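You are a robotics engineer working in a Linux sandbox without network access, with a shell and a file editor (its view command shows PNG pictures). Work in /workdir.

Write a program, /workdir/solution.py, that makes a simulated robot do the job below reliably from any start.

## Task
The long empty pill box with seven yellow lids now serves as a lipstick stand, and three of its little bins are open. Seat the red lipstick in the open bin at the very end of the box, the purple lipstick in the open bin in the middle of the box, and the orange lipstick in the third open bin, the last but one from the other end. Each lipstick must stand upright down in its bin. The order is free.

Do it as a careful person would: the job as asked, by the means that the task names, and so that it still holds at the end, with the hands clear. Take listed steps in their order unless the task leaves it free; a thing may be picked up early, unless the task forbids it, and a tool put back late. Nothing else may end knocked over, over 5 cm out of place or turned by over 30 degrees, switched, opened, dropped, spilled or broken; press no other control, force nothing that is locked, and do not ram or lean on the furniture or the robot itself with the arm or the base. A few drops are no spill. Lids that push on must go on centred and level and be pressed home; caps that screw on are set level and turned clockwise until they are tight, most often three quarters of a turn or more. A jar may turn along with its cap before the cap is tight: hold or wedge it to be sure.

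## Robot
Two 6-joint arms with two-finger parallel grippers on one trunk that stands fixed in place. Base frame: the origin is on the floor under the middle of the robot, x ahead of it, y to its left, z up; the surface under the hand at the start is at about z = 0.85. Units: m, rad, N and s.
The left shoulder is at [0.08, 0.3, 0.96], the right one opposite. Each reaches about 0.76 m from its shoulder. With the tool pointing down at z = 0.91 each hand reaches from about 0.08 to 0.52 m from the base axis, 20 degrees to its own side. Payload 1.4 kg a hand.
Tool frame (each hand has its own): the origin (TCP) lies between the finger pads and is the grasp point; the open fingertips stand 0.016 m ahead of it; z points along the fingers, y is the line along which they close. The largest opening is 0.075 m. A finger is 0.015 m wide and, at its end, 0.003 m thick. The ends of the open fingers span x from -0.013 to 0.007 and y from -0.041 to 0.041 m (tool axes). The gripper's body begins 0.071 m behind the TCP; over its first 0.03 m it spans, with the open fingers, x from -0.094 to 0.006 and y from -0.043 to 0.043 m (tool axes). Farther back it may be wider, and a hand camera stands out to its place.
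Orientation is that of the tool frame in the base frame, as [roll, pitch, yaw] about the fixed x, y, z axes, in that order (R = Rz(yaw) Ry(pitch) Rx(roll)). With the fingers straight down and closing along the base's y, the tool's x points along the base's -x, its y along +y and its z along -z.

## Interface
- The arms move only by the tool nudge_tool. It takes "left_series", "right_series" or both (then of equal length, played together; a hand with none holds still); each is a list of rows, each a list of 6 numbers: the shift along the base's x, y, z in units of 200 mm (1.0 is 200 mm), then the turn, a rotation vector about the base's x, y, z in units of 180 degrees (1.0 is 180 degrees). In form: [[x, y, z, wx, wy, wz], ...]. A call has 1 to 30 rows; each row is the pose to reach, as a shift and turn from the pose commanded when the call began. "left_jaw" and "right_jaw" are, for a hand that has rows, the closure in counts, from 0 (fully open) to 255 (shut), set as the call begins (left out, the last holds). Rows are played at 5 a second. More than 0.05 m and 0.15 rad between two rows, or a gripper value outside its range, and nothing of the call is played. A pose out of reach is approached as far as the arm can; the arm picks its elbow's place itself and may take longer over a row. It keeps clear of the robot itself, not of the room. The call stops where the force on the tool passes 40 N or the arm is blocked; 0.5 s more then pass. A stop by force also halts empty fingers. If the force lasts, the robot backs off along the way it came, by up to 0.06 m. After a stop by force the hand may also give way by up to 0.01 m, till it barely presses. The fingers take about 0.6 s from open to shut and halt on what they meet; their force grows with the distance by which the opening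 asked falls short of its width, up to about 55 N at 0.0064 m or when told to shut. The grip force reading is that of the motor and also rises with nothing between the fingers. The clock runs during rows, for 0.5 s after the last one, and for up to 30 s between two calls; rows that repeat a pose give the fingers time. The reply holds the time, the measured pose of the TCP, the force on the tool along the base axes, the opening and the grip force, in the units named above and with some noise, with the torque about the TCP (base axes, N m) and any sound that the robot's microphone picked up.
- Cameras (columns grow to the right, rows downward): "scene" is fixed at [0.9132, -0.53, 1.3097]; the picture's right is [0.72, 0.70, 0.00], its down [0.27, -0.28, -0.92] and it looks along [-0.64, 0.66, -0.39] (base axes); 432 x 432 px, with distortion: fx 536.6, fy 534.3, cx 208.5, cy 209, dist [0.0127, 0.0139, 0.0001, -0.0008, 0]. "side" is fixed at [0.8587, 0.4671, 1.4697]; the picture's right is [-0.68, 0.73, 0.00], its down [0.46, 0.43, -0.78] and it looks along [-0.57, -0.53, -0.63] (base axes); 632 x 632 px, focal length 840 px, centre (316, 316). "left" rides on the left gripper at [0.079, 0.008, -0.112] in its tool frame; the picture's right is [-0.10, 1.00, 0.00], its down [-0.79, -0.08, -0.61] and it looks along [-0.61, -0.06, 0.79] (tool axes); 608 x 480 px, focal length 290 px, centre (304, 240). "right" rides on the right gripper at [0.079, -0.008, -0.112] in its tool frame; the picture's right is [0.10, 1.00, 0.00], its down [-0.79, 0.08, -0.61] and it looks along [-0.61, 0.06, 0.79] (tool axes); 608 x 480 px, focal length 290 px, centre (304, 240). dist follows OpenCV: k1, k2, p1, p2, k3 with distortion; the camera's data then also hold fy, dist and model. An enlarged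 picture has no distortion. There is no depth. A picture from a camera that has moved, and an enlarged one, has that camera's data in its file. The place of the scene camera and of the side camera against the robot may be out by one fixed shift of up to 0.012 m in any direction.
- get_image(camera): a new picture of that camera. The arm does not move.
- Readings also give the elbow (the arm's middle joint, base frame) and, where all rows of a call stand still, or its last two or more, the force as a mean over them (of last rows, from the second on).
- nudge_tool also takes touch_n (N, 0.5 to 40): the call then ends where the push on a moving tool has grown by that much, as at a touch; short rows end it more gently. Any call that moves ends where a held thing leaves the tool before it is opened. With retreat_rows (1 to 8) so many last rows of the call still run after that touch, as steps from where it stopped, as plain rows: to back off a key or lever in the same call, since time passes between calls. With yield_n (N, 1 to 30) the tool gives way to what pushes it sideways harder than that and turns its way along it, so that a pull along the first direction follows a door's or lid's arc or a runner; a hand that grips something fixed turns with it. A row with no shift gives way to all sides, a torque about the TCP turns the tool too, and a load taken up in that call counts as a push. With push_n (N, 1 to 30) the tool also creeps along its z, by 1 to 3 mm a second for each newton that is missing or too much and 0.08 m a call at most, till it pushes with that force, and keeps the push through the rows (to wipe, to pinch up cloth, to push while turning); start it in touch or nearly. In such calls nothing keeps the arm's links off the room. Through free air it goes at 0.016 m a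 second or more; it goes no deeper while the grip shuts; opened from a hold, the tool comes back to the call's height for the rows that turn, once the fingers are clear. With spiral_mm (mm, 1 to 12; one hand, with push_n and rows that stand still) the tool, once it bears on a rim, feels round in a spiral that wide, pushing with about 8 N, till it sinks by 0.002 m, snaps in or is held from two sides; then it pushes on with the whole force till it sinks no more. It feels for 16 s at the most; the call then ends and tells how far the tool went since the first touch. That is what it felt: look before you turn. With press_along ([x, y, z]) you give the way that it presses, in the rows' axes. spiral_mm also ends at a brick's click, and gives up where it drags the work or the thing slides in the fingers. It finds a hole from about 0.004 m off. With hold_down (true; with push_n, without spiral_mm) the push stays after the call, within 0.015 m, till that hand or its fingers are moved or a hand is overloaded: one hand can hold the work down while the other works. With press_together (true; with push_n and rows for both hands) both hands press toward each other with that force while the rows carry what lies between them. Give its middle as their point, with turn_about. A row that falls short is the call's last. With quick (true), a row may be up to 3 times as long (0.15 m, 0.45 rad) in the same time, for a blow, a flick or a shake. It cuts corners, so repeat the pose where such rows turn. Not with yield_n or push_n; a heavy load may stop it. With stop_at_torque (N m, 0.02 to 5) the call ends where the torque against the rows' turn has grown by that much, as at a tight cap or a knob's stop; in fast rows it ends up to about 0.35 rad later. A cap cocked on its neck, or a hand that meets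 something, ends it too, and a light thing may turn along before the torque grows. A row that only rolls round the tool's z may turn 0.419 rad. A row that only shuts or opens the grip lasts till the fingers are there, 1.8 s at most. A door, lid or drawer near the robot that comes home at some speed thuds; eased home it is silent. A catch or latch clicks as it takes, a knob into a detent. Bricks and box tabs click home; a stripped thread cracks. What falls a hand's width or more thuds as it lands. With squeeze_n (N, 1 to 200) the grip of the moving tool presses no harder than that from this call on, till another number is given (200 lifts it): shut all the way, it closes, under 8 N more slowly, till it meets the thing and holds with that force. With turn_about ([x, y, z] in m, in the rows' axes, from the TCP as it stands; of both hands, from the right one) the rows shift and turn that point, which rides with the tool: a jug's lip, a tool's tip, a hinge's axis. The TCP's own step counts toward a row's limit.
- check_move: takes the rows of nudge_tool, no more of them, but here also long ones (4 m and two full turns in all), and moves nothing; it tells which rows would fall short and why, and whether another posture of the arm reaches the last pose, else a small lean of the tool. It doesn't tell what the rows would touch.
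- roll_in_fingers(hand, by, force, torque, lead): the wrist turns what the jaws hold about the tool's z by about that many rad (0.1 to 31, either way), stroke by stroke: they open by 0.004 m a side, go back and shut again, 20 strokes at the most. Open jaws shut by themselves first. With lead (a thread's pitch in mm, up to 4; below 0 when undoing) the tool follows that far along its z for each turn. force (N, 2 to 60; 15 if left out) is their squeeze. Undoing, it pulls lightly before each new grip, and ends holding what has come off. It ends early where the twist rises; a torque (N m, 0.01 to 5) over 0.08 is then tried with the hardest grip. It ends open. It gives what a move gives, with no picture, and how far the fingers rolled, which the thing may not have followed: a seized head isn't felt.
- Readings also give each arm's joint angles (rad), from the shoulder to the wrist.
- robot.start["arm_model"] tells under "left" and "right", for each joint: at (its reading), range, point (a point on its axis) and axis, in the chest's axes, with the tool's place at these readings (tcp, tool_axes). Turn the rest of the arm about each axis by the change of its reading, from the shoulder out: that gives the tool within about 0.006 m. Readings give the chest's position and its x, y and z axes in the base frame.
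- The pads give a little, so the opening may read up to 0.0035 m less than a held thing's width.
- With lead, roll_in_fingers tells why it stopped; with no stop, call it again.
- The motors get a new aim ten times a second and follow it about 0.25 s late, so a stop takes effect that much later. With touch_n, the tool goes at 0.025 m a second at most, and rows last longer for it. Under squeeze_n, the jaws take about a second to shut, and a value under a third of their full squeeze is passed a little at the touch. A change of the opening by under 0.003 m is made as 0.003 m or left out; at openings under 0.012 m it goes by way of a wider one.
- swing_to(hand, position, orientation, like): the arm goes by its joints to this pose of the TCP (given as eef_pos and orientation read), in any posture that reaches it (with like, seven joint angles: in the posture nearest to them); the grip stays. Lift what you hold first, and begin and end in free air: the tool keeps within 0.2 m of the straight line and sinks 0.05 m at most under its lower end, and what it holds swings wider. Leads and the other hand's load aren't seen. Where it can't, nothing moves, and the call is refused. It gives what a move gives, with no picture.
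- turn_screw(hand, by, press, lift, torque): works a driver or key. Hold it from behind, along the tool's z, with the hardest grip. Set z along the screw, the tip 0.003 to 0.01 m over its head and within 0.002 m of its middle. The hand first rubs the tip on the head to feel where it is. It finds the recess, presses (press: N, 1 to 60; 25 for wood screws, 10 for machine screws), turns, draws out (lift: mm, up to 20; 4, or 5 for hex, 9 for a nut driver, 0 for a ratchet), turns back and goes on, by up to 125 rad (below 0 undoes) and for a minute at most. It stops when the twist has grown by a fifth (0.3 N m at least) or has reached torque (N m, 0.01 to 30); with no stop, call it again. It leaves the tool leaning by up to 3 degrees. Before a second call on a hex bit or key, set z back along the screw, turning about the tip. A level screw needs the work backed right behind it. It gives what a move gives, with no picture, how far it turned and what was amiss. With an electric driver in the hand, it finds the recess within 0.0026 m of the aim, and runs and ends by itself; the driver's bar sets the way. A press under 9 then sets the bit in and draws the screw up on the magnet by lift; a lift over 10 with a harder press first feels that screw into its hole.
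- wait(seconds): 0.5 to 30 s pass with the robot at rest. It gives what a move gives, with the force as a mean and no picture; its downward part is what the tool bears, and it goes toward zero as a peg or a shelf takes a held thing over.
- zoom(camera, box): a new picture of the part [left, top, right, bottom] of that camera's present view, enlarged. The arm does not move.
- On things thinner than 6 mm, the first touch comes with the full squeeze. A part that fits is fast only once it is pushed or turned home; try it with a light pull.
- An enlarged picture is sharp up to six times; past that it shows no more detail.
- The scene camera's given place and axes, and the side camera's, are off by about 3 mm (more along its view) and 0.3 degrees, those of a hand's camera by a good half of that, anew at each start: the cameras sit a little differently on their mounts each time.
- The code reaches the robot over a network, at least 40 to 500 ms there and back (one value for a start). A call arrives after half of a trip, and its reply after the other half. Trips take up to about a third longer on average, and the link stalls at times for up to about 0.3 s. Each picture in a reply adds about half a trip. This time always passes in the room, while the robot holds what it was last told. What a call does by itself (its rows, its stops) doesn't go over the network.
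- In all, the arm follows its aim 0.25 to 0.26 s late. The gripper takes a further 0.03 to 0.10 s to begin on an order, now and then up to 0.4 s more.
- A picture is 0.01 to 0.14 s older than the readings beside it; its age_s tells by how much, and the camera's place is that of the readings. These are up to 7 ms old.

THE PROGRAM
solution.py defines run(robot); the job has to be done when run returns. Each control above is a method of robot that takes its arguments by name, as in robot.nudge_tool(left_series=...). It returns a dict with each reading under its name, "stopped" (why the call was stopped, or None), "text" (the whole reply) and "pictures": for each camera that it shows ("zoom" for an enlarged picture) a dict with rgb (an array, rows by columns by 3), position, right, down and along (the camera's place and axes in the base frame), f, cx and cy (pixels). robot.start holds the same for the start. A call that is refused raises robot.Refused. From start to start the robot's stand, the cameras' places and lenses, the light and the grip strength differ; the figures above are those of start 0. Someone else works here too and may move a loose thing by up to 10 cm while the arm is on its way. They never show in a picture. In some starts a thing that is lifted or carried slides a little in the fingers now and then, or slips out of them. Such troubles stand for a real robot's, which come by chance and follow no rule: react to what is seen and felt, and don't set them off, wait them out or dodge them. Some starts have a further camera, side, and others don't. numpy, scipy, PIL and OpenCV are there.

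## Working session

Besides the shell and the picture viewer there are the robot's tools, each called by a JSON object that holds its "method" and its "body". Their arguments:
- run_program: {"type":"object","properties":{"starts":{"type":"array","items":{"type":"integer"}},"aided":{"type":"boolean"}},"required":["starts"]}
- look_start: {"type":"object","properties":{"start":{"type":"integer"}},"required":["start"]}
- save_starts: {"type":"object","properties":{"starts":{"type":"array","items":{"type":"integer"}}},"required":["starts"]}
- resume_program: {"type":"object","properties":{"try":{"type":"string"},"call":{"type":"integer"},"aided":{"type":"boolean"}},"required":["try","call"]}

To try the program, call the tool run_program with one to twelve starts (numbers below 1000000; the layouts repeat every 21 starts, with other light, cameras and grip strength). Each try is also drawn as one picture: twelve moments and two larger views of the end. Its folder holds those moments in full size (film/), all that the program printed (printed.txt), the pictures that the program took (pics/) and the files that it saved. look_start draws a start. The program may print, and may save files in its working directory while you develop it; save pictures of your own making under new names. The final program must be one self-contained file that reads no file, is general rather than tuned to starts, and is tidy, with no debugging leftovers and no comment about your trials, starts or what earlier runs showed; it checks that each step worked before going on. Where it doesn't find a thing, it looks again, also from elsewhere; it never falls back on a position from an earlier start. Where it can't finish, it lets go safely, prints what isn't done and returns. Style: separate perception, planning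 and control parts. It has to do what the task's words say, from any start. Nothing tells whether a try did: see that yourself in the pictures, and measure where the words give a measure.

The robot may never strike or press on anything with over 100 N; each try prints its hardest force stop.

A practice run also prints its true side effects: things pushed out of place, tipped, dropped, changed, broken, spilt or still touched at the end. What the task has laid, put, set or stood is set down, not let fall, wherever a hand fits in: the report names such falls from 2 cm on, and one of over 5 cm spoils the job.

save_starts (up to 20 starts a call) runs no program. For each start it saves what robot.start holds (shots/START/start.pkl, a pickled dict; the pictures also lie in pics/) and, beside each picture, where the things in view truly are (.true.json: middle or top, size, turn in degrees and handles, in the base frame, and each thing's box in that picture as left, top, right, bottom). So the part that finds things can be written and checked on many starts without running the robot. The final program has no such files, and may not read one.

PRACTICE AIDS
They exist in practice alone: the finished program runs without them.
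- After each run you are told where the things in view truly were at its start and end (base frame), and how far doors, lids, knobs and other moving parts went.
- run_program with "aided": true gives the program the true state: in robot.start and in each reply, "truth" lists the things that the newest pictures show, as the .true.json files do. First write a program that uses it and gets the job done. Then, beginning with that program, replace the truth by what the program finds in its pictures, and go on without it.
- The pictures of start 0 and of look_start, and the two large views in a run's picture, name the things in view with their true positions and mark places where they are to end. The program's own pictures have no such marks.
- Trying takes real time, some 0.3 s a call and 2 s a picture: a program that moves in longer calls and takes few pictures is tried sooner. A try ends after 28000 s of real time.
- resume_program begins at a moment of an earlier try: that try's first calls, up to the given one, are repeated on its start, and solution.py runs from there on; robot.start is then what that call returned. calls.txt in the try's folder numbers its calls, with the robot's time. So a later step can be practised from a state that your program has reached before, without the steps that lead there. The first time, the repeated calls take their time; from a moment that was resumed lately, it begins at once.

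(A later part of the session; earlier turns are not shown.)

```bash
cd /workdir/dev; cat p1_percept_b.py
```

```text
def ring(radius, height, count=24):
    angles = np.arange(count) * 2 * np.pi / count
    return np.column_stack([radius * np.cos(angles), radius * np.sin(angles), np.full(count, height)])


def tube(low, high, radius=RADIUS):
    return np.vstack([ring(radius, low), ring(radius, high)])


def lipstick_outline(view, colour, pose, box, gripped_at):
    """The edges of a lipstick whose foot is at the pose's origin and whose cap is along its z."""
    if view.depth(pose(tube(0, LENGTH))).min() < 0.03:
        return []
    pixel_radius = RADIUS * view.f / view.depth(pose.p)
    points, normals = outline(view, pose(tube(0, LENGTH)), np.clip(pixel_radius / 10, 1.0, 4.0))
    height = (points - pose.p) @ pose.z
    seam = pose(ring(RADIUS, SEAM, 48))
    outward = unit(seam - pose([0, 0, SEAM]))
    facing = (outward * unit(view.camera.p - seam)).sum(axis=1) > 0.3
    seam, outward = seam[facing], outward[facing]
    tangent = unit(view.project(seam + 1e-4 * np.cross(pose.z, outward)) - view.project(seam))
    across = tangent[:, ::-1] * [1, -1]
    toward_cap = view.project(seam + 1e-3 * pose.z) - view.project(seam)
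    across *= np.sign((across * toward_cap).sum(axis=1, keepdims=True))
    bare = np.ones(len(points), bool) if box is None else ~box.hides(view, points)
    if gripped_at is not None:
        bare &= (np.abs(height - gripped_at) > 0.02) | (height > LENGTH - 1e-4)
    base, cap = bare & (height < SEAM - 0.002), bare & (height > SEAM + 0.002)
    return [(colour, points[base], normals[base]), (colour, seam, across),
            ("dark", points[cap], normals[cap])]


def lipstick_match(view, colour, pose, box):
    """How well a lipstick there explains the picture (0 to 1)."""
    if view.depth(pose(tube(-0.008, LENGTH))).min() < 0.03:
        return 0.0
    blur = 1.5 * view.depth(pose.p) / view.f + 0.0005
    angles, heights = np.meshgrid(np.arange(24) * np.pi / 12, np.arange(0.001, LENGTH, 0.002))
    outward = np.column_stack([np.cos(angles).ravel(), np.sin(angles).ravel(), np.zeros(angles.size)])
    heights = heights.ravel()
    points = pose(RADIUS * outward + heights[:, None] * UP)
    facing = ((outward @ pose.R.T) * unit(view.camera.p - points)).sum(axis=1)
    pixels = view.project(points)
    shown = (facing > 0.6 * facing.max()) & view.contains(pixels)
    if box is not None:
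        shown &= ~box.hides(view, points - blur * UP)
    base = shown & (heights > blur) & (heights < SEAM - blur)
    cap = shown & (heights > SEAM + blur) & (heights < LENGTH - blur)
    if base.sum() < 6 or cap.sum() < 20:
        return 0.0
    patch = view.colours[colour] > 0.5
    own = (patch & paint(view, [pose(tube(-blur, SEAM + blur, RADIUS + blur))])).sum()
    near = (patch & paint(view, [pose(tube(-0.008, SEAM + 0.008, RADIUS + 0.008))])).sum()
    coloured = (view.lookup(colour, pixels[base]) > 0.4).mean()
    capped = (view.lookup("dull", pixels[cap]) > 0.4).mean()
    sight = unit(pose.p - view.camera.p)
    onward = unit(pose.z - sight * (sight @ pose.z))
    end = pose([0, 0, LENGTH]) + (RADIUS * abs(sight @ pose.z) + blur + 0.001) * onward
    runs_on = (view.lookup("dull", view.project(end + np.outer([0, 0.002, 0.004], onward))) > 0.4).mean()
    return min(coloured / 0.9, 1) * min(capped / 0.8, 1) * (1 - 0.2 * runs_on) * own / max(near, 1)


def fit_lipstick(view, colour, guess, stiffness, box, gripped_at=None):
    """Refine a guess of a lipstick; returns its pose and how well that fits (0 to 1)."""
    widest = int(np.clip(0.8 * RADIUS * view.f / max(view.depth(guess.p), 0.05), 4, 40))
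    reaches = [widest, widest, widest, (widest + 3) // 2, (widest + 9) // 4, 3, 3]
    pose, agree = fit_outline(view, lambda at: lipstick_outline(view, colour, at, box, gripped_at),
                              guess, stiffness, reaches)
    return guess.redirected(pose.z, pose.p), lipstick_match(view, colour, pose, box) * np.sqrt(agree)


def clarity(view, pose):
    """How plainly a lipstick shows its colours (0.25 to 1): seen end-on, its side mirrors the room."""
    sight = unit(pose([0, 0, SEAM]) - view.camera.p)
    return np.interp(np.linalg.norm(np.cross(sight, pose.z)), (0.25, 0.7), (0.25, 1))


def blobs(view, colour):
    """Middle and area of each patch of a colour."""
    mask = cv2.morphologyEx((view.colours[colour] > 0.5).astype(np.uint8), cv2.MORPH_CLOSE,
                            np.ones((3, 3), np.uint8))
    _, _, stats, middles = cv2.connectedComponentsWithStats(mask)
    return [blob for blob in zip(middles[1:], stats[1:, cv2.CC_STAT_AREA]) if blob[1] >= 12]


def directions(tilts, count):
    """Unit vectors at these tilts from the vertical (degrees), evenly spread in heading."""
    return np.array([np.sin(tilt) * heading(angle) + np.cos(tilt) * UP for tilt in np.radians(tilts)
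                     for angle in np.arange(count) * 2 * np.pi / count])


def guess_lipsticks(view, colour, axes, heights, count):
    """Likely poses with one of these axes and the middle of the base at one of these heights."""
    middles = []
    for (pixel, area), z in product(blobs(view, colour), heights):
        middle = view.at_height(pixel, TABLE_Z + z)
        if in_workspace(middle) and 6e-5 < area * (view.depth(middle) / view.f) ** 2 < 13e-4:
            middles.append(middle)
    if not middles:
        return []
    middles, axes = np.repeat(middles, len(axes), axis=0), np.tile(axes, (len(middles), 1))
    sight = unit(middles - view.camera.p)
    aside = unit(np.cross(axes, sight) + 1e-9)
    onward = np.cross(sight, aside)

    def share(name, along, offsets=(0.0,)):
        return np.mean([view.lookup(name, view.project(middles + a * axes + offset))
                        for a in along for offset in offsets], axis=0)

    beside = (0.016 * aside, -0.016 * aside)
    scores = (share(colour, (-0.008, 0, 0.008)) + share("dull", (0.026, 0.036, 0.046, 0.054))
              - share(colour, (0,), beside) - 0.4 * share("dull", (0.03, 0.05), beside)
              - 0.2 * share("dull", (LENGTH - SEAM / 2,), (0.014 * onward,)))
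    chosen = best_apart(scores, np.hstack([middles, 0.03 * axes]), count, 0.015)
    return [pose_along(axes[i], middles[i] - axes[i] * SEAM / 2) for i in chosen if scores[i] > 0.7]


def find_lipstick(view, colour, box, play, expected=None):
    """A lipstick's pose and its fit, or None and 0; play is the doubt in the camera's tilt (degrees).

    The plainest explanation that fits is taken: as expected, seated, standing, lying or leaning.
    """
    resting = stiffness_of([0.05, 0.05, 0.0005 * play ** 2], [play, play, 30])
    free = stiffness_of([0.05, 0.05, 0.008], 20)
    seats = [box.seat(name) for name in BIN_OF] if box is not None else []
    explanations = [
        (resting, lambda: [seat for seat in seats if view.lookup(
            colour, view.project(seat(ring(RADIUS / 2, SEAM - 0.004)))).max() > 0.5]),
        (resting, lambda: guess_lipsticks(view, colour, UP[None], [SEAM / 2], 2)),
        (resting, lambda: guess_lipsticks(view, colour, directions([90], 24), [RADIUS], 3)),
        (free, lambda: guess_lipsticks(view, colour, directions([15, 35, 55, 75, 90, 110], 16),
                                       [0.018, 0.034], 4)),
    ]
    best, best_fit = None, 0.0
    if expected is not None:
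        pose, fit = fit_lipstick(view, colour, settled(expected, box), resting, box)
        if fit > 0.55 * clarity(view, pose):
            best, best_fit = pose, min(fit / clarity(view, pose), 1)
    for stiffness, guesses in explanations:
        if best_fit > 0.85:
            break
        to_beat = max(0.55, best_fit + 0.08)
        for guess in guesses():
            pose, fit = fit_lipstick(view, colour, guess, stiffness, box)
            if fit > to_beat:
                best, best_fit, to_beat = pose, fit, fit
    return best, best_fit


def find_held(view, colour, expected, tool, box):
    """The pose of a lipstick in the fingers, where it may have slid or swung; None if it is not seen."""
    slips = sorted(product((0, 1, -1, 2, -2), repeat=2), key=np.linalg.norm)
    best, to_beat = None, 0.55
    for slide, swing in slips:
        R = turn(0.25 * swing * tool.R[:, 1])
        guess = Pose(R, tool.p - R @ tool.p) @ expected.shifted(0.008 * slide * expected.z)
        stiffness = stiffness_of([0.002, 0.002, 0.02], 3, guess.R)
        pose, fit = fit_lipstick(view, colour, guess, stiffness, box, (tool.p - guess.p) @ guess.z)
        if fit > to_beat:
            best, to_beat = pose, fit + 0.03
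        if fit > 0.82:
            break
    return best


def triangulate(sightings):
    """The pose that agrees best with sightings (eye, pose, fit), and their support: about 1 for each."""
    def ends(pose):
        return pose([[0, 0, 0], [0, 0, LENGTH]])[..., None]

    def support(pose):
        misses = np.linalg.norm((across @ (ends(pose) - seen))[..., 0], axis=2).max(axis=1)
        return sum(fit / (1 + (miss / 0.006) ** 2) for (_, _, fit), miss in zip(sightings, misses))

    if not sightings:
        return None, 0.0
    seen = np.array([ends(pose) for _, pose, _ in sightings])
    rays = unit(seen[..., 0] - np.array([eye for eye, _, _ in sightings])[:, None])
    across = np.eye(3) - 0.99 * rays[..., None] * rays[..., None, :]
    poses = [pose for _, pose, _ in sightings]
    for pair in map(list, combinations(range(len(sightings)), 2)):
        foot, top = np.linalg.solve(across[pair].sum(axis=0), (across @ seen)[pair].sum(axis=0))[..., 0]
        poses.append(pose_along(unit(top - foot), (foot + top - LENGTH * unit(top - foot)) / 2))
    best = max(poses, key=support)
    return best, support(best)


def settled(pose, box):
    """The pose made exact where it is nearly upright in a bin or on the counter, or nearly lying there."""
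    tilt = angle_between(pose.z, UP)
    in_box = box is not None and box.covers(pose.p)
    floor = TABLE_Z + BIN_FLOOR * in_box
    if tilt < 9 and abs(pose.p[2] - floor) < 0.009:
        return pose.redirected(UP, [*pose.p[:2], floor])
    if abs(tilt - 90) < 9 and abs(pose([0, 0, LENGTH / 2])[2] - TABLE_Z - RADIUS) < 0.009:
        return pose.redirected(unit(pose.z * [1, 1, 0]), [*pose.p[:2], TABLE_Z + RADIUS])
    return pose


def shows_whole(view, pose, shape):
    """Whether a lipstick lies wholly in the picture, clear of the spheres of a shape."""
    pixels = view.project(pose(tube(0, LENGTH, RADIUS + 0.002)))
    shape = shape[view.depth(shape[:, :3]) > 0.03]
    widths = (shape[:, 3] + 0.005) * view.f / view.depth(shape[:, :3])
    gaps = np.linalg.norm(pixels[:, None] - view.project(shape[:, :3]), axis=2)
    return view.contains(pixels, 3).all() and np.all(gaps > widths)


def levelling(box, pivot):
    """The correction, turning about pivot, that puts a box as it was seen level on the counter."""
    R = turn_between(box.pose.z, UP)
    turned = Pose(R, pivot - R @ pivot)
    return turned.shifted((TABLE_Z - turned(box.pose.p)[2]) * UP)


class Scene:
    """What is known of the box, of the lipsticks at rest and of free spots on the counter."""

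    def __init__(self):
        self.box, self.lipsticks, self.spots = None, {}, []

    def move_box(self, box):
        """Take in a new sighting of the box; what stands in it goes along."""
        for colour, pose in self.lipsticks.items():
            if self.box is not None and self.box.covers(pose.p):
                self.lipsticks[colour] = box.pose @ self.box.pose.inverse() @ pose
        self.box = box

    def note(self, colour, pose):
        """Take in where a lipstick rests; None if that is not known."""
        self.lipsticks.pop(colour, None)
        if pose is not None:
            self.lipsticks[colour] = settled(pose, self.box)

    def is_seated(self, colour):
        if colour not in self.lipsticks or self.box is None:
            return False
        off = self.box.seat(colour).inverse() @ self.lipsticks[colour]
        return np.all(np.abs(off.p) < [0.015, 0.010, 0.001]) and angle_between(off.z, UP) < 1

    def farthest(self):
        """How far ahead the known things reach."""
        corners = [] if self.box is None else list(np.concatenate(self.box.lids()))
        return max((point[0] for point in corners + [pose.p for pose in self.lipsticks.values()]), default=0.55)

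    def note_spots(self):
        """Where lipsticks stand on the counter, and just beside, there is room to set one down."""
        for pose in self.lipsticks.values():
            if np.allclose([pose.z[2], pose.p[2]], [1, TABLE_Z]):
                for nearer, aside in product((0, 0.035), (0, -0.06, 0.06)):
                    spot = pose.p + [-nearer, aside, 0]
                    if all(np.linalg.norm(spot - other) > 0.03 for other in self.spots):
                        self.spots.append(spot)
```

```bash
cd /workdir/dev; cat p2_plan.py p3_control.py
```

```text
# ----------------------------------------------------------------------------------------------
# Planning
# ----------------------------------------------------------------------------------------------

GRIP_HEIGHT = 0.052              # on the cap, so that the fingers stay well above the lids
OPENINGS = (0.050, 0.034)        # the narrow one is for tight places
HOVER = 0.038                    # of a carried lipstick over where it rests
STANDOFF = 0.10                  # the hand comes in and backs out this far along its fingers
JOINT_RESERVE = np.array([0.06, 0.06, 0.4, 0.06, 0.06, 0.06])   # rad kept from each joint's stops


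class Kinematics:
    """An arm's joints, from the robot's own description; works on many postures at once."""

    def __init__(self, model, chest):
        used = np.linalg.norm(model["axis"], axis=1) > 0.5
        self.rest = np.array(model["at"])[used]
        self.low, self.high = np.array(model["range"])[used].T + [JOINT_RESERVE, -JOINT_RESERVE]
        self.axes = unit(np.array(model["axis"])[used]) @ chest.R.T
        self.points = chest(np.array(model["point"])[used])
        tool_axes = Rotation.from_matrix(np.transpose(model["tool_axes"])).as_matrix()
        self.tool = chest @ Pose(tool_axes, np.array(model["tcp"]))

    def forward(self, postures):
        """Tool axes, tool places and Jacobians for rows of joint angles."""
        R, p = np.tile(np.eye(3), (len(postures), 1, 1)), np.zeros((len(postures), 3))
        axes, points = [], []
        for axis, point, angles in zip(self.axes, self.points, (postures - self.rest).T):
            axes.append(R @ axis)
            points.append(R @ point + p)
            R = R @ turn(angles[:, None] * axis)
            p = points[-1] - R @ point
        tcp = R @ self.tool.p + p
        columns = [np.hstack([np.cross(a, tcp - c), a]) for a, c in zip(axes, points)]
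        return R @ self.tool.R, tcp, np.stack(columns, axis=2)

    def poses(self, postures):
        R, p, _ = self.forward(np.atleast_2d(postures))
        return [Pose(*placement) for placement in zip(R, p)]

    def solve(self, poses):
        """Joint angles for each pose, or as near as they come, and their room (rad; -1 if out of reach)."""
        goal_R, goal_p = np.array([pose.R for pose in poses]), np.array([pose.p for pose in poses])
        postures = np.tile(self.rest, (len(poses), 1))
        weights = np.array([1, 1, 1, 0.2, 0.2, 0.2])
        for damping in np.geomspace(3e-3, 1e-6, 24):
            R, p, jacobian = self.forward(postures)
            error = np.hstack([goal_p - p, turn_of(goal_R @ R.transpose(0, 2, 1))]) * weights
            if np.abs(error).max() < 1e-6:
                break
            jacobian = jacobian * weights[:, None]
            pull = (error[:, None] @ jacobian)[:, 0]
            jacobian = jacobian * np.where(pull < 0, postures > self.low, postures < self.high)[:, None]
            across = jacobian.transpose(0, 2, 1)
            step = np.linalg.solve(across @ jacobian + damping * np.eye(6), across @ error[..., None])
            postures = np.clip(postures + np.clip(step[..., 0], -0.4, 0.4), self.low, self.high)
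        room = np.minimum(postures - self.low, self.high - postures).min(axis=1)
        return postures, np.where(np.linalg.norm(error, axis=1) < 5e-4, room, -1.0)


def hand_shape(opening, grip=None):
    """Spheres (x, y, z, radius in the tool frame) that fill the hand, its camera and what it grips."""
    finger = ((0.0145, -0.006, 0.001, 0.003), (0.008, -0.011, 0.005, 0.004),
              (-0.005, -0.017, 0.004, 0.007), (-0.025, -0.030, 0.001, 0.012),
              (-0.045, -0.047, -0.002, 0.018), (-0.060, -0.080, -0.005, 0.024))
    spheres = [(x, side * (opening + thickness) / 2, z, thickness / 2) for z, low, high, thickness in finger
               for x in np.linspace(low, high, 3) for side in (1, -1)]
    spheres += [(x, y, -0.086, 0.016) for x in np.linspace(-0.08, -0.008, 4) for y in (-0.028, 0, 0.028)]
    spheres += [(-0.045, 0, z, 0.036) for z in np.linspace(-0.12, -0.24, 5)] + [(-0.083, 0, -0.11, 0.02)]
    spheres += [(x, 0, -0.13, 0.008) for x in np.linspace(0, 0.07, 6)] + [(0.085, 0, -0.122, 0.025)]
    return np.array(spheres + ([] if grip is None else list(lipstick_shape(grip.inverse()))))


def lipstick_shape(pose):
    middles = pose(np.linspace(RADIUS, LENGTH - RADIUS, 5)[:, None] * UP)
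    return np.column_stack([middles, np.full(len(middles), RADIUS + 0.002)])


def obstacles(scene, but):
    """The box and all lipsticks but one as rounded blocks: (pose, low corner, high corner, radius)."""
    blocks = [(pose, [0, 0, 0.005], [0, 0, LENGTH - 0.005], RADIUS)
              for colour, pose in scene.lipsticks.items() if colour != but]
    if scene.box is not None:
        blocks.append((scene.box.pose, [HINGE[0] + LID_SPAN[0], -BOX_HALF[1], 0], [*BOX_HALF, LID_TOP], 0))
        blocks += [(scene.box.hinge(index, True), [LID_SPAN[0], -LID_WIDTH / 2, -0.001],
                    [0, LID_WIDTH / 2, 0.002], 0) for index in BIN_OF.values()]
    return blocks


def clearances(scene, poses, shape, but):
    """How far each sphere, at each pose, stays above the counter and from all things but one lipstick."""
    R, p = np.array([pose.R for pose in poses]), np.array([pose.p for pose in poses])
    points = shape[:, :3] @ R.transpose(0, 2, 1) + p[:, None]
    heights = points[..., 2] - TABLE_Z
    # What lies behind the box and the lipsticks is not surveyed, so the hand keeps out of there.
    gaps = np.maximum(scene.farthest() + 0.04 - points[..., 0], heights - 0.22)
    for pose, low, high, radius in obstacles(scene, but):
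        local = pose.inverse()(points)
        gaps = np.minimum(gaps, np.linalg.norm(local - np.clip(local, low, high), axis=-1) - radius)
    return heights - shape[:, 3], gaps - shape[:, 3]


def grip_at(lean, depth):
    """The tool's pose in a lipstick's frame.

    The fingers lean this far (degrees) from the way down the lipstick; a positive lean has the
    camera on the foot's side.  The TCP stops short of the lipstick's axis by depth.
    """
    return Pose(turn([0, np.radians(180 - lean), 0]), np.array([-np.sign(lean) * depth, 0, GRIP_HEIGHT]))


def spun(pose, step=10):
    """The pose in all its turns about its own z."""
    return [Pose(pose.R @ R, pose.p) for R in turn(np.radians(np.arange(0, 360, step))[:, None] * UP)]


def backed(tool, distance):
    return tool.shifted(-distance * tool.z)


@dataclass
class Reach:
    """One way for a hand to hold a lipstick that is at rest."""
    hand: "Hand"
    resting: Pose
    grip: Pose
    opening: float
    score: float


def reaches(scene, hand, colour, restings, grip, opening):
    """The ways to hold a lipstick at any of these poses with this grip, the best first."""
    if not restings:
        return []
    tools = [resting @ grip for resting in restings]
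    swept = np.vstack([hand_shape(opening) - [0, 0, back, 0] for back in (0, 0.025, 0.05)])
    above, apart = clearances(scene, tools, swept, colour)
    fingertips = swept[:, 3] < 0.004
    above, apart = np.where(fingertips, 8 * above, above).min(axis=1), apart.min(axis=1)
    clear = np.flatnonzero((above > 0.005) & (apart > 0.002))
    if not len(clear):
        return []
    tools = [tools[i] for i in clear]
    postures, room = hand.solve(tools + [backed(tool, STANDOFF) for tool in tools]
                                + [tool.shifted(HOVER * UP) for tool in tools])
    room = room.reshape(3, -1).min(axis=0)
    wrist_bend = np.square(postures[:len(tools), -2:] - [np.pi / 2, 0]).sum(axis=1)
    askew = np.array([1 - (tool.R[:, 1] @ scene.box.pose.R[:, 1]) ** 2 for tool in tools])
    steep = np.array([(tool.z[2] + 0.7) ** 2 for tool in tools])
    scores = (1.5 * ramp(room, 0, 0.5) + ramp(above[clear], 0, 0.025) + ramp(apart[clear], 0, 0.015)
              - 0.15 * wrist_bend - 0.2 * askew - steep)
    return [Reach(hand, restings[clear[k]], grip, opening, scores[k])
            for k in np.argsort(-scores) if room[k] > 0.02]


def destinations(scene, hands, colour):
    """Lists of poses to put a lipstick: in its bin, else standing, else lying handy for standing it up."""
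    def roomy(poses):
        shape = lipstick_shape(pose_along(UP, np.zeros(3)))
        return [pose for pose in poses if clearances(scene, [pose], shape, colour)[1].min() > 0.025]

    seat = scene.box.seat(colour)
    taken = any(np.linalg.norm(lipstick_shape(pose)[:, :2] - seat.p[:2], axis=1).min() < 0.02
                for other, pose in scene.lipsticks.items() if other != colour)
    yield [] if taken else spun(seat)
    yield [turned for pose in roomy(pose_along(UP, spot) for spot in scene.spots) for turned in spun(pose, 15)]
    lying = roomy(pose_along(axis, spot + RADIUS * UP - axis * LENGTH / 2)
                  for spot in scene.spots for axis in directions([90], 24))
    lying = [spun(pose, 180)[1] for pose in lying]
    handy = [reach.resting for hand in hands
             for reach in reaches(scene, hand, colour, lying, grip_at(-50, 0.009), OPENINGS[0])]
    yield [turned for pose in handy for turned in spun(pose, 180)]


def plan_pick(scene, hands, colour):
    """How to take a lipstick so that it can be put at the best destination; None if there is no way."""
    pose = pose_along(scene.lipsticks[colour].z, scene.lipsticks[colour].p)
    upright = angle_between(pose.z, UP) < 30
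    grips = [grip_at(lean, 0.0 if upright else 0.009) for lean in range(-140, 141, 5)]
    for opening in OPENINGS:
        picks = [found[0] for hand, grip in product(hands, grips)
                 if (found := reaches(scene, hand, colour, spun(pose), grip, opening))]
        for restings in destinations(scene, hands, colour) if picks else ():
            pairs = [(pick.score + puts[0].score, pick) for pick in picks
                     if (puts := reaches(scene, pick.hand, colour, restings, pick.grip, opening))]
            if pairs:
                return max(pairs, key=lambda pair: pair[0])[1]
    return None


def plan_put(scene, hands, hand, colour, grip):
    """Where and how to put the lipstick that a hand holds; None if there is no way."""
    for restings, opening in ((r, o) for r in destinations(scene, hands, colour) for o in OPENINGS):
        if puts := reaches(scene, hand, colour, restings, grip, opening):
            return puts[0]
    return None


def plan_path(scene, hand, goal, shape):
    """Poses that take a shape on the hand to the goal, rising no more than it takes to pass clear."""
    def gap(poses):
        return min(each.min() for each in clearances(scene, poses, shape, None))

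    ends = [hand.pose, goal]
    wanted = min(0.02, gap(ends) - 0.003)
    best, best_gap = None, -np.inf
    for level in TABLE_Z + np.array([0, 0.11, 0.14, 0.18, 0.23]):
        raised = [pose.shifted(max(level - pose.p[2], 0) * UP) for pose in ends]
        corners = hand.solve([ends[0], *raised, ends[1]])[0]
        path = hand.poses(np.vstack([np.linspace(a, b, 2 + int(np.abs(b - a).max() / 0.06))[1:]
                                     for a, b in zip(corners, corners[1:])]))
        if gap(path) > best_gap:
            best, best_gap = path, gap(path)
        if best_gap > wanted:
            break
    return best


def facing(target, lean, azimuth, distance):
    """The tool's pose when it points at a target from some distance, its camera underneath."""
    R = turn(np.radians(azimuth) * UP) @ turn([0, np.radians(180 - lean), 0])
    return backed(Pose(R, np.asarray(target, float)), distance)


# ----------------------------------------------------------------------------------------------
# Control
# ----------------------------------------------------------------------------------------------

FULL_OPENING, SQUEEZE = 0.075, 15
FAST, SLOW = 0.025, 0.007   # metres a row
# By how much (rad) each joint trails its command when it turns down, and when it turns up.
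JOINT_LAG = np.array([[-4, -14.5, -9.5, -10, -6.5, -6], [4, 10, 5.5, 5.5, 7, 6]]) / 1000


class Mishap(Exception):
    """A step did not go as planned."""


def subdivided(poses, shift, angle):
    """The poses after the first, with more between so that no step is longer than these."""
    steps = []
    for a, b in zip(poses, poses[1:]):
        move, rotation = b.p - a.p, turn_of(b.R @ a.R.T)
        count = int(max(np.linalg.norm(move) / shift, np.linalg.norm(rotation) / angle)) + 1
        steps += [Pose(turn(rotation * share) @ a.R, a.p + move * share)
                  for share in np.arange(1, count + 1) / count]
    return steps


class Hand:
    """One arm.  Its poses are true ones: the readings, plus the error that its camera has shown."""

    def __init__(self, robot, side):
        self.robot, self.side = robot, side
        self.outward = 1 if side == "left" else -1
        chest = Pose(np.transpose(robot.start["chest axes"]), np.array(robot.start["chest position"]))
        self.kinematics = Kinematics(robot.start["arm_model"][side], chest)
        self.error_turn, self.error_shift = np.eye(3), np.zeros(3)
        self.take_readings(robot.start)
        self.aim = self.reading

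    def take_readings(self, reply):
        self.reading = Pose(Rotation.from_euler("xyz", reply[f"{self.side}_orientation"]).as_matrix(),
                            np.array(reply[f"{self.side}_eef_pos"]))
        self.opening = reply[f"{self.side}_opening"]

    def as_true(self, reading):
        return Pose(self.error_turn @ reading.R, reading.p + self.error_shift)

    def as_read(self, pose):
        return Pose(self.error_turn.T @ pose.R, pose.p - self.error_shift)

    @property
    def pose(self):
        return self.as_true(self.reading)

    def correct(self, correction):
        true = correction @ self.pose
        self.error_turn, self.error_shift = true.R @ self.reading.R.T, true.p - self.reading.p

    def solve(self, poses):
        return self.kinematics.solve([self.as_read(pose) for pose in poses])

    def poses(self, postures):
        return [self.as_true(pose) for pose in self.kinematics.poses(postures)]

    def look(self):
        view = View(self.robot.get_image(camera=self.side)["pictures"][self.side])
        view.camera = self.pose @ self.reading.inverse() @ view.camera
        return view

    def play(self, aims, **options):
        """Command these poses (as read) one after the other."""
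        aims = subdivided([self.aim] + aims, 0.045, 0.14)
        for first in range(0, len(aims), 30):
            batch = aims[first:first + 30]
            rows = [[*((aim.p - self.aim.p) / 0.2).tolist(), *(turn_of(aim.R @ self.aim.R.T) / np.pi).tolist()]
                    for aim in batch]
            try:
                reply = self.robot.nudge_tool(**{f"{self.side}_series": rows}, **options)
            except self.robot.Refused as refusal:
                raise Mishap(f"a move was refused: {refusal}") from refusal
            self.take_readings(reply)
            cut_short = reply["stopped"] or ("out of reach" in reply["text"] and "a pose is out of reach")
            self.aim = self.reading if cut_short else batch[-1]
            if cut_short:
                raise Mishap(cut_short)

    def follow(self, path, speed):
        """Go along a path, leading each joint by what its friction holds it back."""
        steps = subdivided([self.reading] + [self.as_read(pose) for pose in path], speed, 0.09)
        aimed, *postures = self.kinematics.solve([self.aim, self.reading] + steps)[0]
        lead, leading = aimed - postures[0], []
        for posture, motion in zip(postures, np.diff(postures, axis=0, append=postures[-1:])):
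            lead = np.clip(lead + 3 * motion, *JOINT_LAG)
            leading.append(posture + lead)
        self.play(self.kinematics.poses(leading + leading[-1:]))

    def nudge(self, shift):
        self.play([self.aim.shifted(shift)] * 2)

    def go_to(self, goal):
        """Go straight to a pose nearby and work off what the arm falls short."""
        for _ in range(5):
            miss, twist = goal.p - self.pose.p, turn_of(goal.R @ self.pose.R.T)
            if np.linalg.norm(miss) > 0.005 or np.linalg.norm(twist) > 0.03:
                self.follow([goal], SLOW)
            elif np.any(np.abs(miss) > [0.002, 0.0012, 0.004]):
                self.nudge(miss)
            else:
                return

    def sink_to(self, height):
        """Go down to a height in small steps, or until something bears the load; then stop pressing."""
        lag = self.pose.p[2] - self.aim.p[2]
        while self.pose.p[2] > height + 0.001 and self.pose.p[2] - self.aim.p[2] < lag + 0.011:
            self.nudge(-np.clip(self.pose.p[2] - height, 0.002, 0.005) * UP)
        self.play([self.reading] * 2)

    def rise(self, by):
        self.follow([self.pose.shifted(by * UP)], SLOW)

    def open_to(self, opening):
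        counts = int(round(255 * (1 - opening / FULL_OPENING)))
        self.play([self.aim] * 5, **{f"{self.side}_jaw": counts})

    def shut(self):
        self.play([self.aim] * 7, squeeze_n=SQUEEZE, **{f"{self.side}_jaw": 255})

    @property
    def holds(self):
        return abs(self.opening - 2 * RADIUS) < 0.0055
```

```bash
cd /workdir/dev; cat p4_task.py wrap.py x_drop.py
```

```text
# ----------------------------------------------------------------------------------------------
# The job
# ----------------------------------------------------------------------------------------------

FIXED_PLAY, FINE_PLAY, ROUGH_PLAY = 0.3, 0.8, 4.0   # doubt in a camera's tilt (degrees)
WORK_MIDDLE = np.array([0.55, 0.0, TABLE_Z])        # of the counter that both hands reach
LOOKOUTS = ((-0.03, 0.0), (-0.03, 0.2), (-0.13, 0.1))   # places to look at: ahead of and beside the box
MOST_TRIES = 12                                     # at each lipstick


class Impasse(Mishap):
    """There is nothing to try as things stand."""


class Job:
    def __init__(self, robot):
        self.robot = robot
        self.hands = [Hand(robot, side) for side in ("left", "right")]
        self.fixed_cameras = [name for name in ("scene", "side") if name in robot.start["pictures"]]
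        self.scene = Scene()
        self.last_pick = None

    def undone(self):
        return [colour for colour in BIN_OF if not self.scene.is_seated(colour)]

    # Looking

    def look(self, hand):
        """A hand's view, levelled by the box where that shows, and the play that is left in it."""
        view = hand.look()
        box = find_box(view, ROUGH_PLAY, self.scene.box)
        if box is None:
            return view, ROUGH_PLAY
        correction = levelling(box, hand.pose.p)
        hand.correct(correction)
        view.camera = correction @ view.camera
        self.scene.move_box(Box(correction @ box.pose, box.way))
        return view, FINE_PLAY

    def note_lipsticks(self, hand, view, play, colours, grip=None):
        """Take in those lipsticks that a hand's view shows clearly; returns their colours."""
        shape = hand_shape(hand.opening, grip)
        shape[:, :3] = hand.pose(shape[:, :3])
        seen = []
        for colour in colours:
            pose, fit = find_lipstick(view, colour, self.scene.box, play, self.scene.lipsticks.get(colour))
            if fit > 0.7 and shows_whole(view, pose, shape):
                self.scene.note(colour, pose)
                seen.append(colour)
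        return seen

    def look_from(self, hand, target, distance):
        """Bring one hand's camera to bear on a place, with the other hand out of the way."""
        self.park(but=hand)
        self.travel(hand, facing(target, 45, -20 * hand.outward, distance))

    def views_around(self):
        """Views with their play and their hand: one of each camera, then more from other places."""
        for name in self.fixed_cameras:
            yield View(self.robot.get_image(camera=name)["pictures"][name]), FIXED_PLAY, None
        for hand in self.hands:
            yield hand.look(), ROUGH_PLAY, hand
        for (ahead, aside), hand in product(LOOKOUTS, self.hands):
            middle = WORK_MIDDLE if self.scene.box is None else self.scene.box.pose.p
            self.look_from(hand, middle + [ahead, aside * hand.outward, 0], 0.19)
            yield hand.look(), ROUGH_PLAY, hand

    def survey(self, colours):
        """Look around until the box and these lipsticks are found, and tie the hands to the box."""
        anchored, sightings = False, {colour: [] for colour in colours}
        for count, (view, play, hand) in enumerate(self.views_around(), 1):
            box = find_box(view, play, self.scene.box)
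            if box is not None:
                if not anchored:
                    pivot = box.pose.p if hand is None else hand.pose.p
                    self.scene.move_box(Box(levelling(box, pivot) @ box.pose, box.way))
                    anchored = True
                correction = self.scene.box.pose @ box.pose.inverse()
                view.camera, play = correction @ view.camera, min(play, FINE_PLAY)
                if hand is not None:
                    hand.correct(correction)
            for colour, seen in sightings.items():
                pose, fit = find_lipstick(view, colour, self.scene.box, play)
                if fit > 0.65:
                    seen.append((view.camera.p, pose, fit))
            found = {colour: triangulate(seen) for colour, seen in sightings.items()}
            if (anchored and count >= len(self.fixed_cameras + self.hands)
                    and all(support > 1.25 for _, support in found.values())):
                break
        if not anchored:
            raise Impasse("the box is not to be seen")
        for colour, (pose, _) in found.items():
            self.scene.note(colour, pose)
        if not self.scene.spots:
            self.scene.note_spots()

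    def inspect(self):
        """Look at the bins from both sides; a lipstick counts as seated only if it is seen so."""
        seen = set()
        for hand in self.hands:
            self.look_from(hand, self.scene.box.pose.p + 0.025 * UP, 0.15)
            seen.update(self.note_lipsticks(hand, *self.look(hand), BIN_OF))
        for colour in set(BIN_OF) - seen:
            self.scene.note(colour, None)
        if self.undone():
            raise Mishap(f"not seen seated: {', '.join(self.undone())}")

    # Moving

    def travel(self, hand, goal, grip=None):
        hand.follow(plan_path(self.scene, hand, goal, hand_shape(hand.opening, grip)), FAST)

    def park(self, but=None):
        """Move the hands up to their own sides, where their cameras overlook the counter."""
        for hand in self.hands:
            goal = facing([0.41, 0.29 * hand.outward, TABLE_Z + 0.19], 50, -35 * hand.outward, 0)
            if hand is not but and np.linalg.norm(hand.pose.p - goal.p) > 0.04:
                self.travel(hand, goal)

    def pick_up(self, colour, reach):
        """Come in on a lipstick by sight, grip it and lift it; returns the grip."""
        hand, resting, self.last_pick = reach.hand, reach.resting, reach
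        hand.open_to(reach.opening)
        self.travel(hand, backed(resting @ reach.grip, STANDOFF))
        view, play = self.look(hand)
        self.note_lipsticks(hand, view, play, [other for other in self.undone() if other != colour])
        for distance in (0.045, 0, 0, 0, 0, None):
            pose, _ = find_lipstick(view, colour, self.scene.box, max(play, 1.5), resting)
            if pose is None and clarity(view, resting) > 0.6:
                self.scene.note(colour, None)
                raise Mishap(f"the {colour} lipstick is not where it was")
            pose = pose or resting
            self.scene.note(colour, pose)
            axis = self.scene.lipsticks[colour].z
            seen = resting.redirected(axis, pose.p + reach.grip.p[2] * (pose.z - axis))
            if np.linalg.norm(seen.p - resting.p) > 0.025 or angle_between(seen.z, resting.z) > 15:
                raise Mishap(f"the {colour} lipstick has moved")
            resting = seen
            if np.all(np.abs(hand.pose.inverse()((resting @ reach.grip).p)) < [0.004, 0.0025, 0.004]):
                break
            if distance is None:
                raise Mishap(f"the fingers do not get round the {colour} lipstick")
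            hand.go_to(backed(resting @ reach.grip, distance))
            view = hand.look()
        grip = resting.inverse() @ hand.pose
        hand.shut()
        self.scene.note(colour, None)
        if not hand.holds:
            raise Mishap(f"the fingers missed the {colour} lipstick")
        hand.rise(HOVER)
        return grip

    def measure_grip(self, hand, colour, grip):
        """Look at the held lipstick and the box; returns the grip as it is now, the view and its play."""
        if not hand.holds:
            raise Mishap(f"the {colour} lipstick has left the fingers")
        view, play = self.look(hand)
        expected = hand.pose @ grip.inverse()
        pose = find_held(view, colour, expected, hand.pose, self.scene.box)
        if pose is not None:
            grip = expected.redirected(pose.z, pose.p).inverse() @ hand.pose
        return grip, view, play

    def lower_into_place(self, hand, colour, grip, resting):
        """Line the held lipstick up over its place and lower it; returns the grip and if it is down."""
        in_bin = self.scene.box.covers(resting.p)
        on_box = self.scene.box.pose.inverse() @ resting
        for _ in range(6):
            grip, _, play = self.measure_grip(hand, colour, grip)
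            if in_bin and play != FINE_PLAY:
                raise Mishap("the box does not show under the hand")
            if in_bin:
                resting = self.scene.box.pose @ on_box
            held = hand.pose @ grip.inverse()
            miss, tilt = resting.p + HOVER * UP - held.p, angle_between(resting.z, held.z)
            if np.linalg.norm(miss[:2]) > 0.025 or tilt > 12:
                return grip, False
            if tilt < 3 and np.all(np.abs(miss[:2]) < ([0.003, 0.002] if in_bin else 0.01)):
                break
            hand.go_to(resting.shifted(HOVER * UP) @ grip)
        else:
            return grip, False
        rest_height = (resting @ grip).p[2]
        hand.follow([hand.pose.shifted((rest_height + 0.01 - hand.pose.p[2]) * UP)], SLOW)
        hand.sink_to(rest_height + (0.001 if in_bin else -0.02))
        grip, _, play = self.measure_grip(hand, colour, grip)
        if (hand.pose @ grip.inverse()).p[2] < resting.p[2] + (0.005 if play == FINE_PLAY else 0.012):
            return grip, True
        hand.rise(HOVER)
        return grip, False

    def put_down(self, hand, colour, grip):
        """Carry the held lipstick to the best place that its grip allows, and set it down there."""
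        for _ in range(5):
            grip, view, play = self.measure_grip(hand, colour, grip)
            self.note_lipsticks(hand, view, play, [other for other in self.undone() if other != colour], grip)
            reach = plan_put(self.scene, self.hands, hand, colour, grip)
            if reach is None:
                break
            self.travel(hand, reach.resting.shifted(HOVER * UP) @ grip, grip)
            grip, is_down = self.lower_into_place(hand, colour, grip, reach.resting)
            if is_down:
                return self.let_go(hand, colour, reach.opening, hand.pose @ grip.inverse())
        raise Mishap(f"the {colour} lipstick cannot be set down")

    def let_go(self, hand, colour, opening, expected):
        hand.open_to(opening)
        hand.follow([backed(hand.pose, STANDOFF)], SLOW)
        view, play = self.look(hand)
        pose, fit = find_lipstick(view, colour, self.scene.box, play, expected)
        if fit < 0.65:
            raise Mishap(f"the {colour} lipstick does not show where it was set down")
        self.scene.note(colour, pose)

    def clear_hands(self):
        """Put back what a hand still holds, and move both hands out of the way."""
        pick = self.last_pick
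        if pick is not None:
            pick.hand.rise(max(TABLE_Z + 0.1 - pick.hand.pose.p[2], 0))
            if pick.hand.holds:
                taken_at = pick.resting @ pick.grip
                self.travel(pick.hand, taken_at.shifted(HOVER * UP), pick.grip)
                pick.hand.sink_to(taken_at.p[2] - 0.02)
                pick.hand.open_to(pick.opening)
                pick.hand.follow([backed(pick.hand.pose, STANDOFF)], SLOW)
            self.last_pick = None
        self.park()

    # The whole

    def move(self, colour):
        """Bring a lipstick to its bin, or a step nearer to it."""
        if colour not in self.scene.lipsticks:
            raise Impasse(f"the {colour} lipstick is not to be seen")
        reach = plan_pick(self.scene, self.hands, colour)
        if reach is None:
            raise Impasse(f"there is no way to take the {colour} lipstick")
        self.park(but=reach.hand)
        self.put_down(reach.hand, colour, self.pick_up(colour, reach))

    def work(self):
        """Take turns at the lipsticks until all are seen seated; after a mishap, look afresh."""
        tries, surveyed = dict.fromkeys(BIN_OF, 0), False
        while tries[colour := min(self.undone() or BIN_OF, key=tries.get)] < MOST_TRIES:
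            tries[colour] += 1
            try:
                if not surveyed:
                    self.clear_hands()
                    self.survey(self.undone())
                    surveyed = True
                if colour in self.undone():
                    self.move(colour)
                if not self.undone():
                    self.inspect()
                    break
            except Mishap as mishap:
                print(f"Looking afresh: {mishap}.")
                tries[colour] += 3 * isinstance(mishap, Impasse)
                surveyed = False
        try:
            self.clear_hands()
        except Mishap as mishap:
            print(f"The hands are not parked: {mishap}.")


def run(robot):
    job = Job(robot)
    job.work()
    undone = job.undone()
    print(f"Not seated: {', '.join(undone)}." if undone else "All three lipsticks stand in their bins.")


# ---- development only ----
import pickle as _pk, traceback as _tb
_T=[];_LOG=[];_S={'t':0,'truth':None}
def _say(*a): _T.append('%6.1f #%d '%(_S['t'],len(_LOG))+' '.join(str(x) for x in a))
def _f(v,k=1e3): return '['+' '.join('%.1f'%(x*k) for x in v)+']'
class _Proxy:
    def __init__(s,r): s._r=r;s.start=r.start;s.Refused=r.Refused
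    def __getattr__(s,n):
        def call(**kw):
            o=getattr(s._r,n)(**kw);c=dict(o)
            if c.get('pictures'): c['pictures']={k:dict(v,rgb=cv2.imencode('.png',v['rgb'])[1]) for k,v in c['pictures'].items()}
            _LOG.append((n,kw,c));_S['t']=o.get('time',_S['t']) or _S['t']
            if o.get('truth'): _S['truth']=o['truth']
            if o.get('stopped'): _say('STOPPED',o['stopped'])
            return o
        return call
def _wrap(owner,name,after,before=None):
    f=owner[name] if isinstance(owner,dict) else getattr(owner,name)
    def g(*a,**k):
        if before: before(*a,**k)
        r=f(*a,**k)
        if after: after(r,*a,**k)
        return r
    if isinstance(owner,dict): owner[name]=g
    else: setattr(owner,name,g)
def _show(r):
    if r is None: return 'None'
    t=r.resting@r.grip;z=r.grip.z
    return '%s lean %.0f th %.0f az %.0f at %s ax %s op %.3f sc %.2f'%(r.hand.side,np.degrees(np.arctan2(z[0],-z[2])),angle_between(t.z,-UP),np.degrees(np.arctan2(t.z[1],t.z[0])),_f(r.resting.p),_f(r.resting.z,1),r.opening,r.score)
_G=globals()
_wrap(Hand,'follow',lambda r,h,path,speed,**k:_say('  follow',h.side,'to',_f(path[-1].p),'miss',_f(path[-1].p-h.pose.p),_f(turn_of(path[-1].R@h.pose.R.T),57.3),'op %.1f'%(h.opening*1e3)))
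_wrap(Hand,'correct',lambda r,h,c:_say('  error',h.side,_f(h.error_shift),_f(turn_of(h.error_turn),57.3)))
_wrap(Hand,'shut',lambda r,h:_say('shut',h.opening))
_wrap(Hand,'sink_to',lambda r,h,z:_say('sunk',_f(h.pose.p),'to %.1f'%(z*1e3)))
_wrap(Hand,'nudge',lambda r,h,s,*a:_say('  nudge',_f(s),'at',_f(h.pose.p)))
_wrap(_G,'find_box',lambda r,v,*a:_say('  box',None if r is None else (_f(r.pose.p),_f(turn_of(r.pose.R),57.3),'%.2f'%box_match(v,r))))
_wrap(_G,'find_lipstick',lambda r,v,c,*a:_say('  lip',c,None if r[0] is None else (_f(r[0].p),_f(r[0].z,57.3),'%.2f'%r[1])))
_wrap(_G,'find_held',lambda r,v,c,e,t,b:_say('  held',c,None if r is None else (_f(r.p),_f(r.z,57.3),'slid',_f(r.p-e.p),'%.1f'%angle_between(r.z,e.z))))
_wrap(_G,'plan_pick',lambda r,s,h,c:_say('PICK',c,_show(r)))
_wrap(_G,'plan_put',lambda r,s,hs,h,c,g:_say('PUT',c,_show(r)))
for _n in('survey','inspect','clear_hands','let_go'):
    _wrap(Job,_n,None,lambda *a,_n=_n,**k:_say(_n.upper()))
_wrap(Job,'survey',lambda r,j,c:[_say('  noted',k,_f(v.p),_f(v.z,1)) for k,v in j.scene.lipsticks.items() if k in c])
_print=print
def print(*a): _say('PRINT',*a);_print('%.0f'%_S['t'],*a)
_run=run
def run(robot):
    try: _run(_Proxy(robot))
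    except Exception: _say(_tb.format_exc());_print(_tb.format_exc()[-900:])
    finally:
        open('trace.txt','w').write('\n'.join(_T)+'\n');_pk.dump((robot.start,_LOG),open('log.pkl','wb'))

_travel=Job.travel;_D={'left':None,'colour':None,'rng':None}
_put=Job.put_down
def _p(s,hand,colour,grip):
    _D['colour']=colour;return _put(s,hand,colour,grip)
Job.put_down=_p
def _t(s,hand,goal,grip=None):
    if _D['rng'] is None:
        _D['rng']=np.random.default_rng(int(s.robot.start['pictures']['scene']['rgb'].sum())+SEED);_D['left']=set(DROP)
    rng=_D['rng']
    if grip is not None and _D['colour'] in _D['left'] and s.scene.box.covers((goal@grip.inverse()).p):
        _D['left'].discard(_D['colour']);f=rng.uniform(LOW,1.0)
        a=hand.pose;R=turn(turn_of(goal.R@a.R.T)*f)@a.R
        tilt=turn([rng.normal()*.06,rng.normal()*.1,0])
        hand.follow([Pose(tilt@R,a.p+f*(goal.p-a.p)+.003*UP)],FAST)
        _say('DROP',_D['colour'],'%.2f'%f);hand.open_to(.04);hand.shut()
        raise Mishap('dropped %s at %.2f'%(_D['colour'],f))
    return _travel(s,hand,goal,grip)
Job.travel=_t
SEED=0;LOW=0.3;DROP=('red','purple','orange')
```

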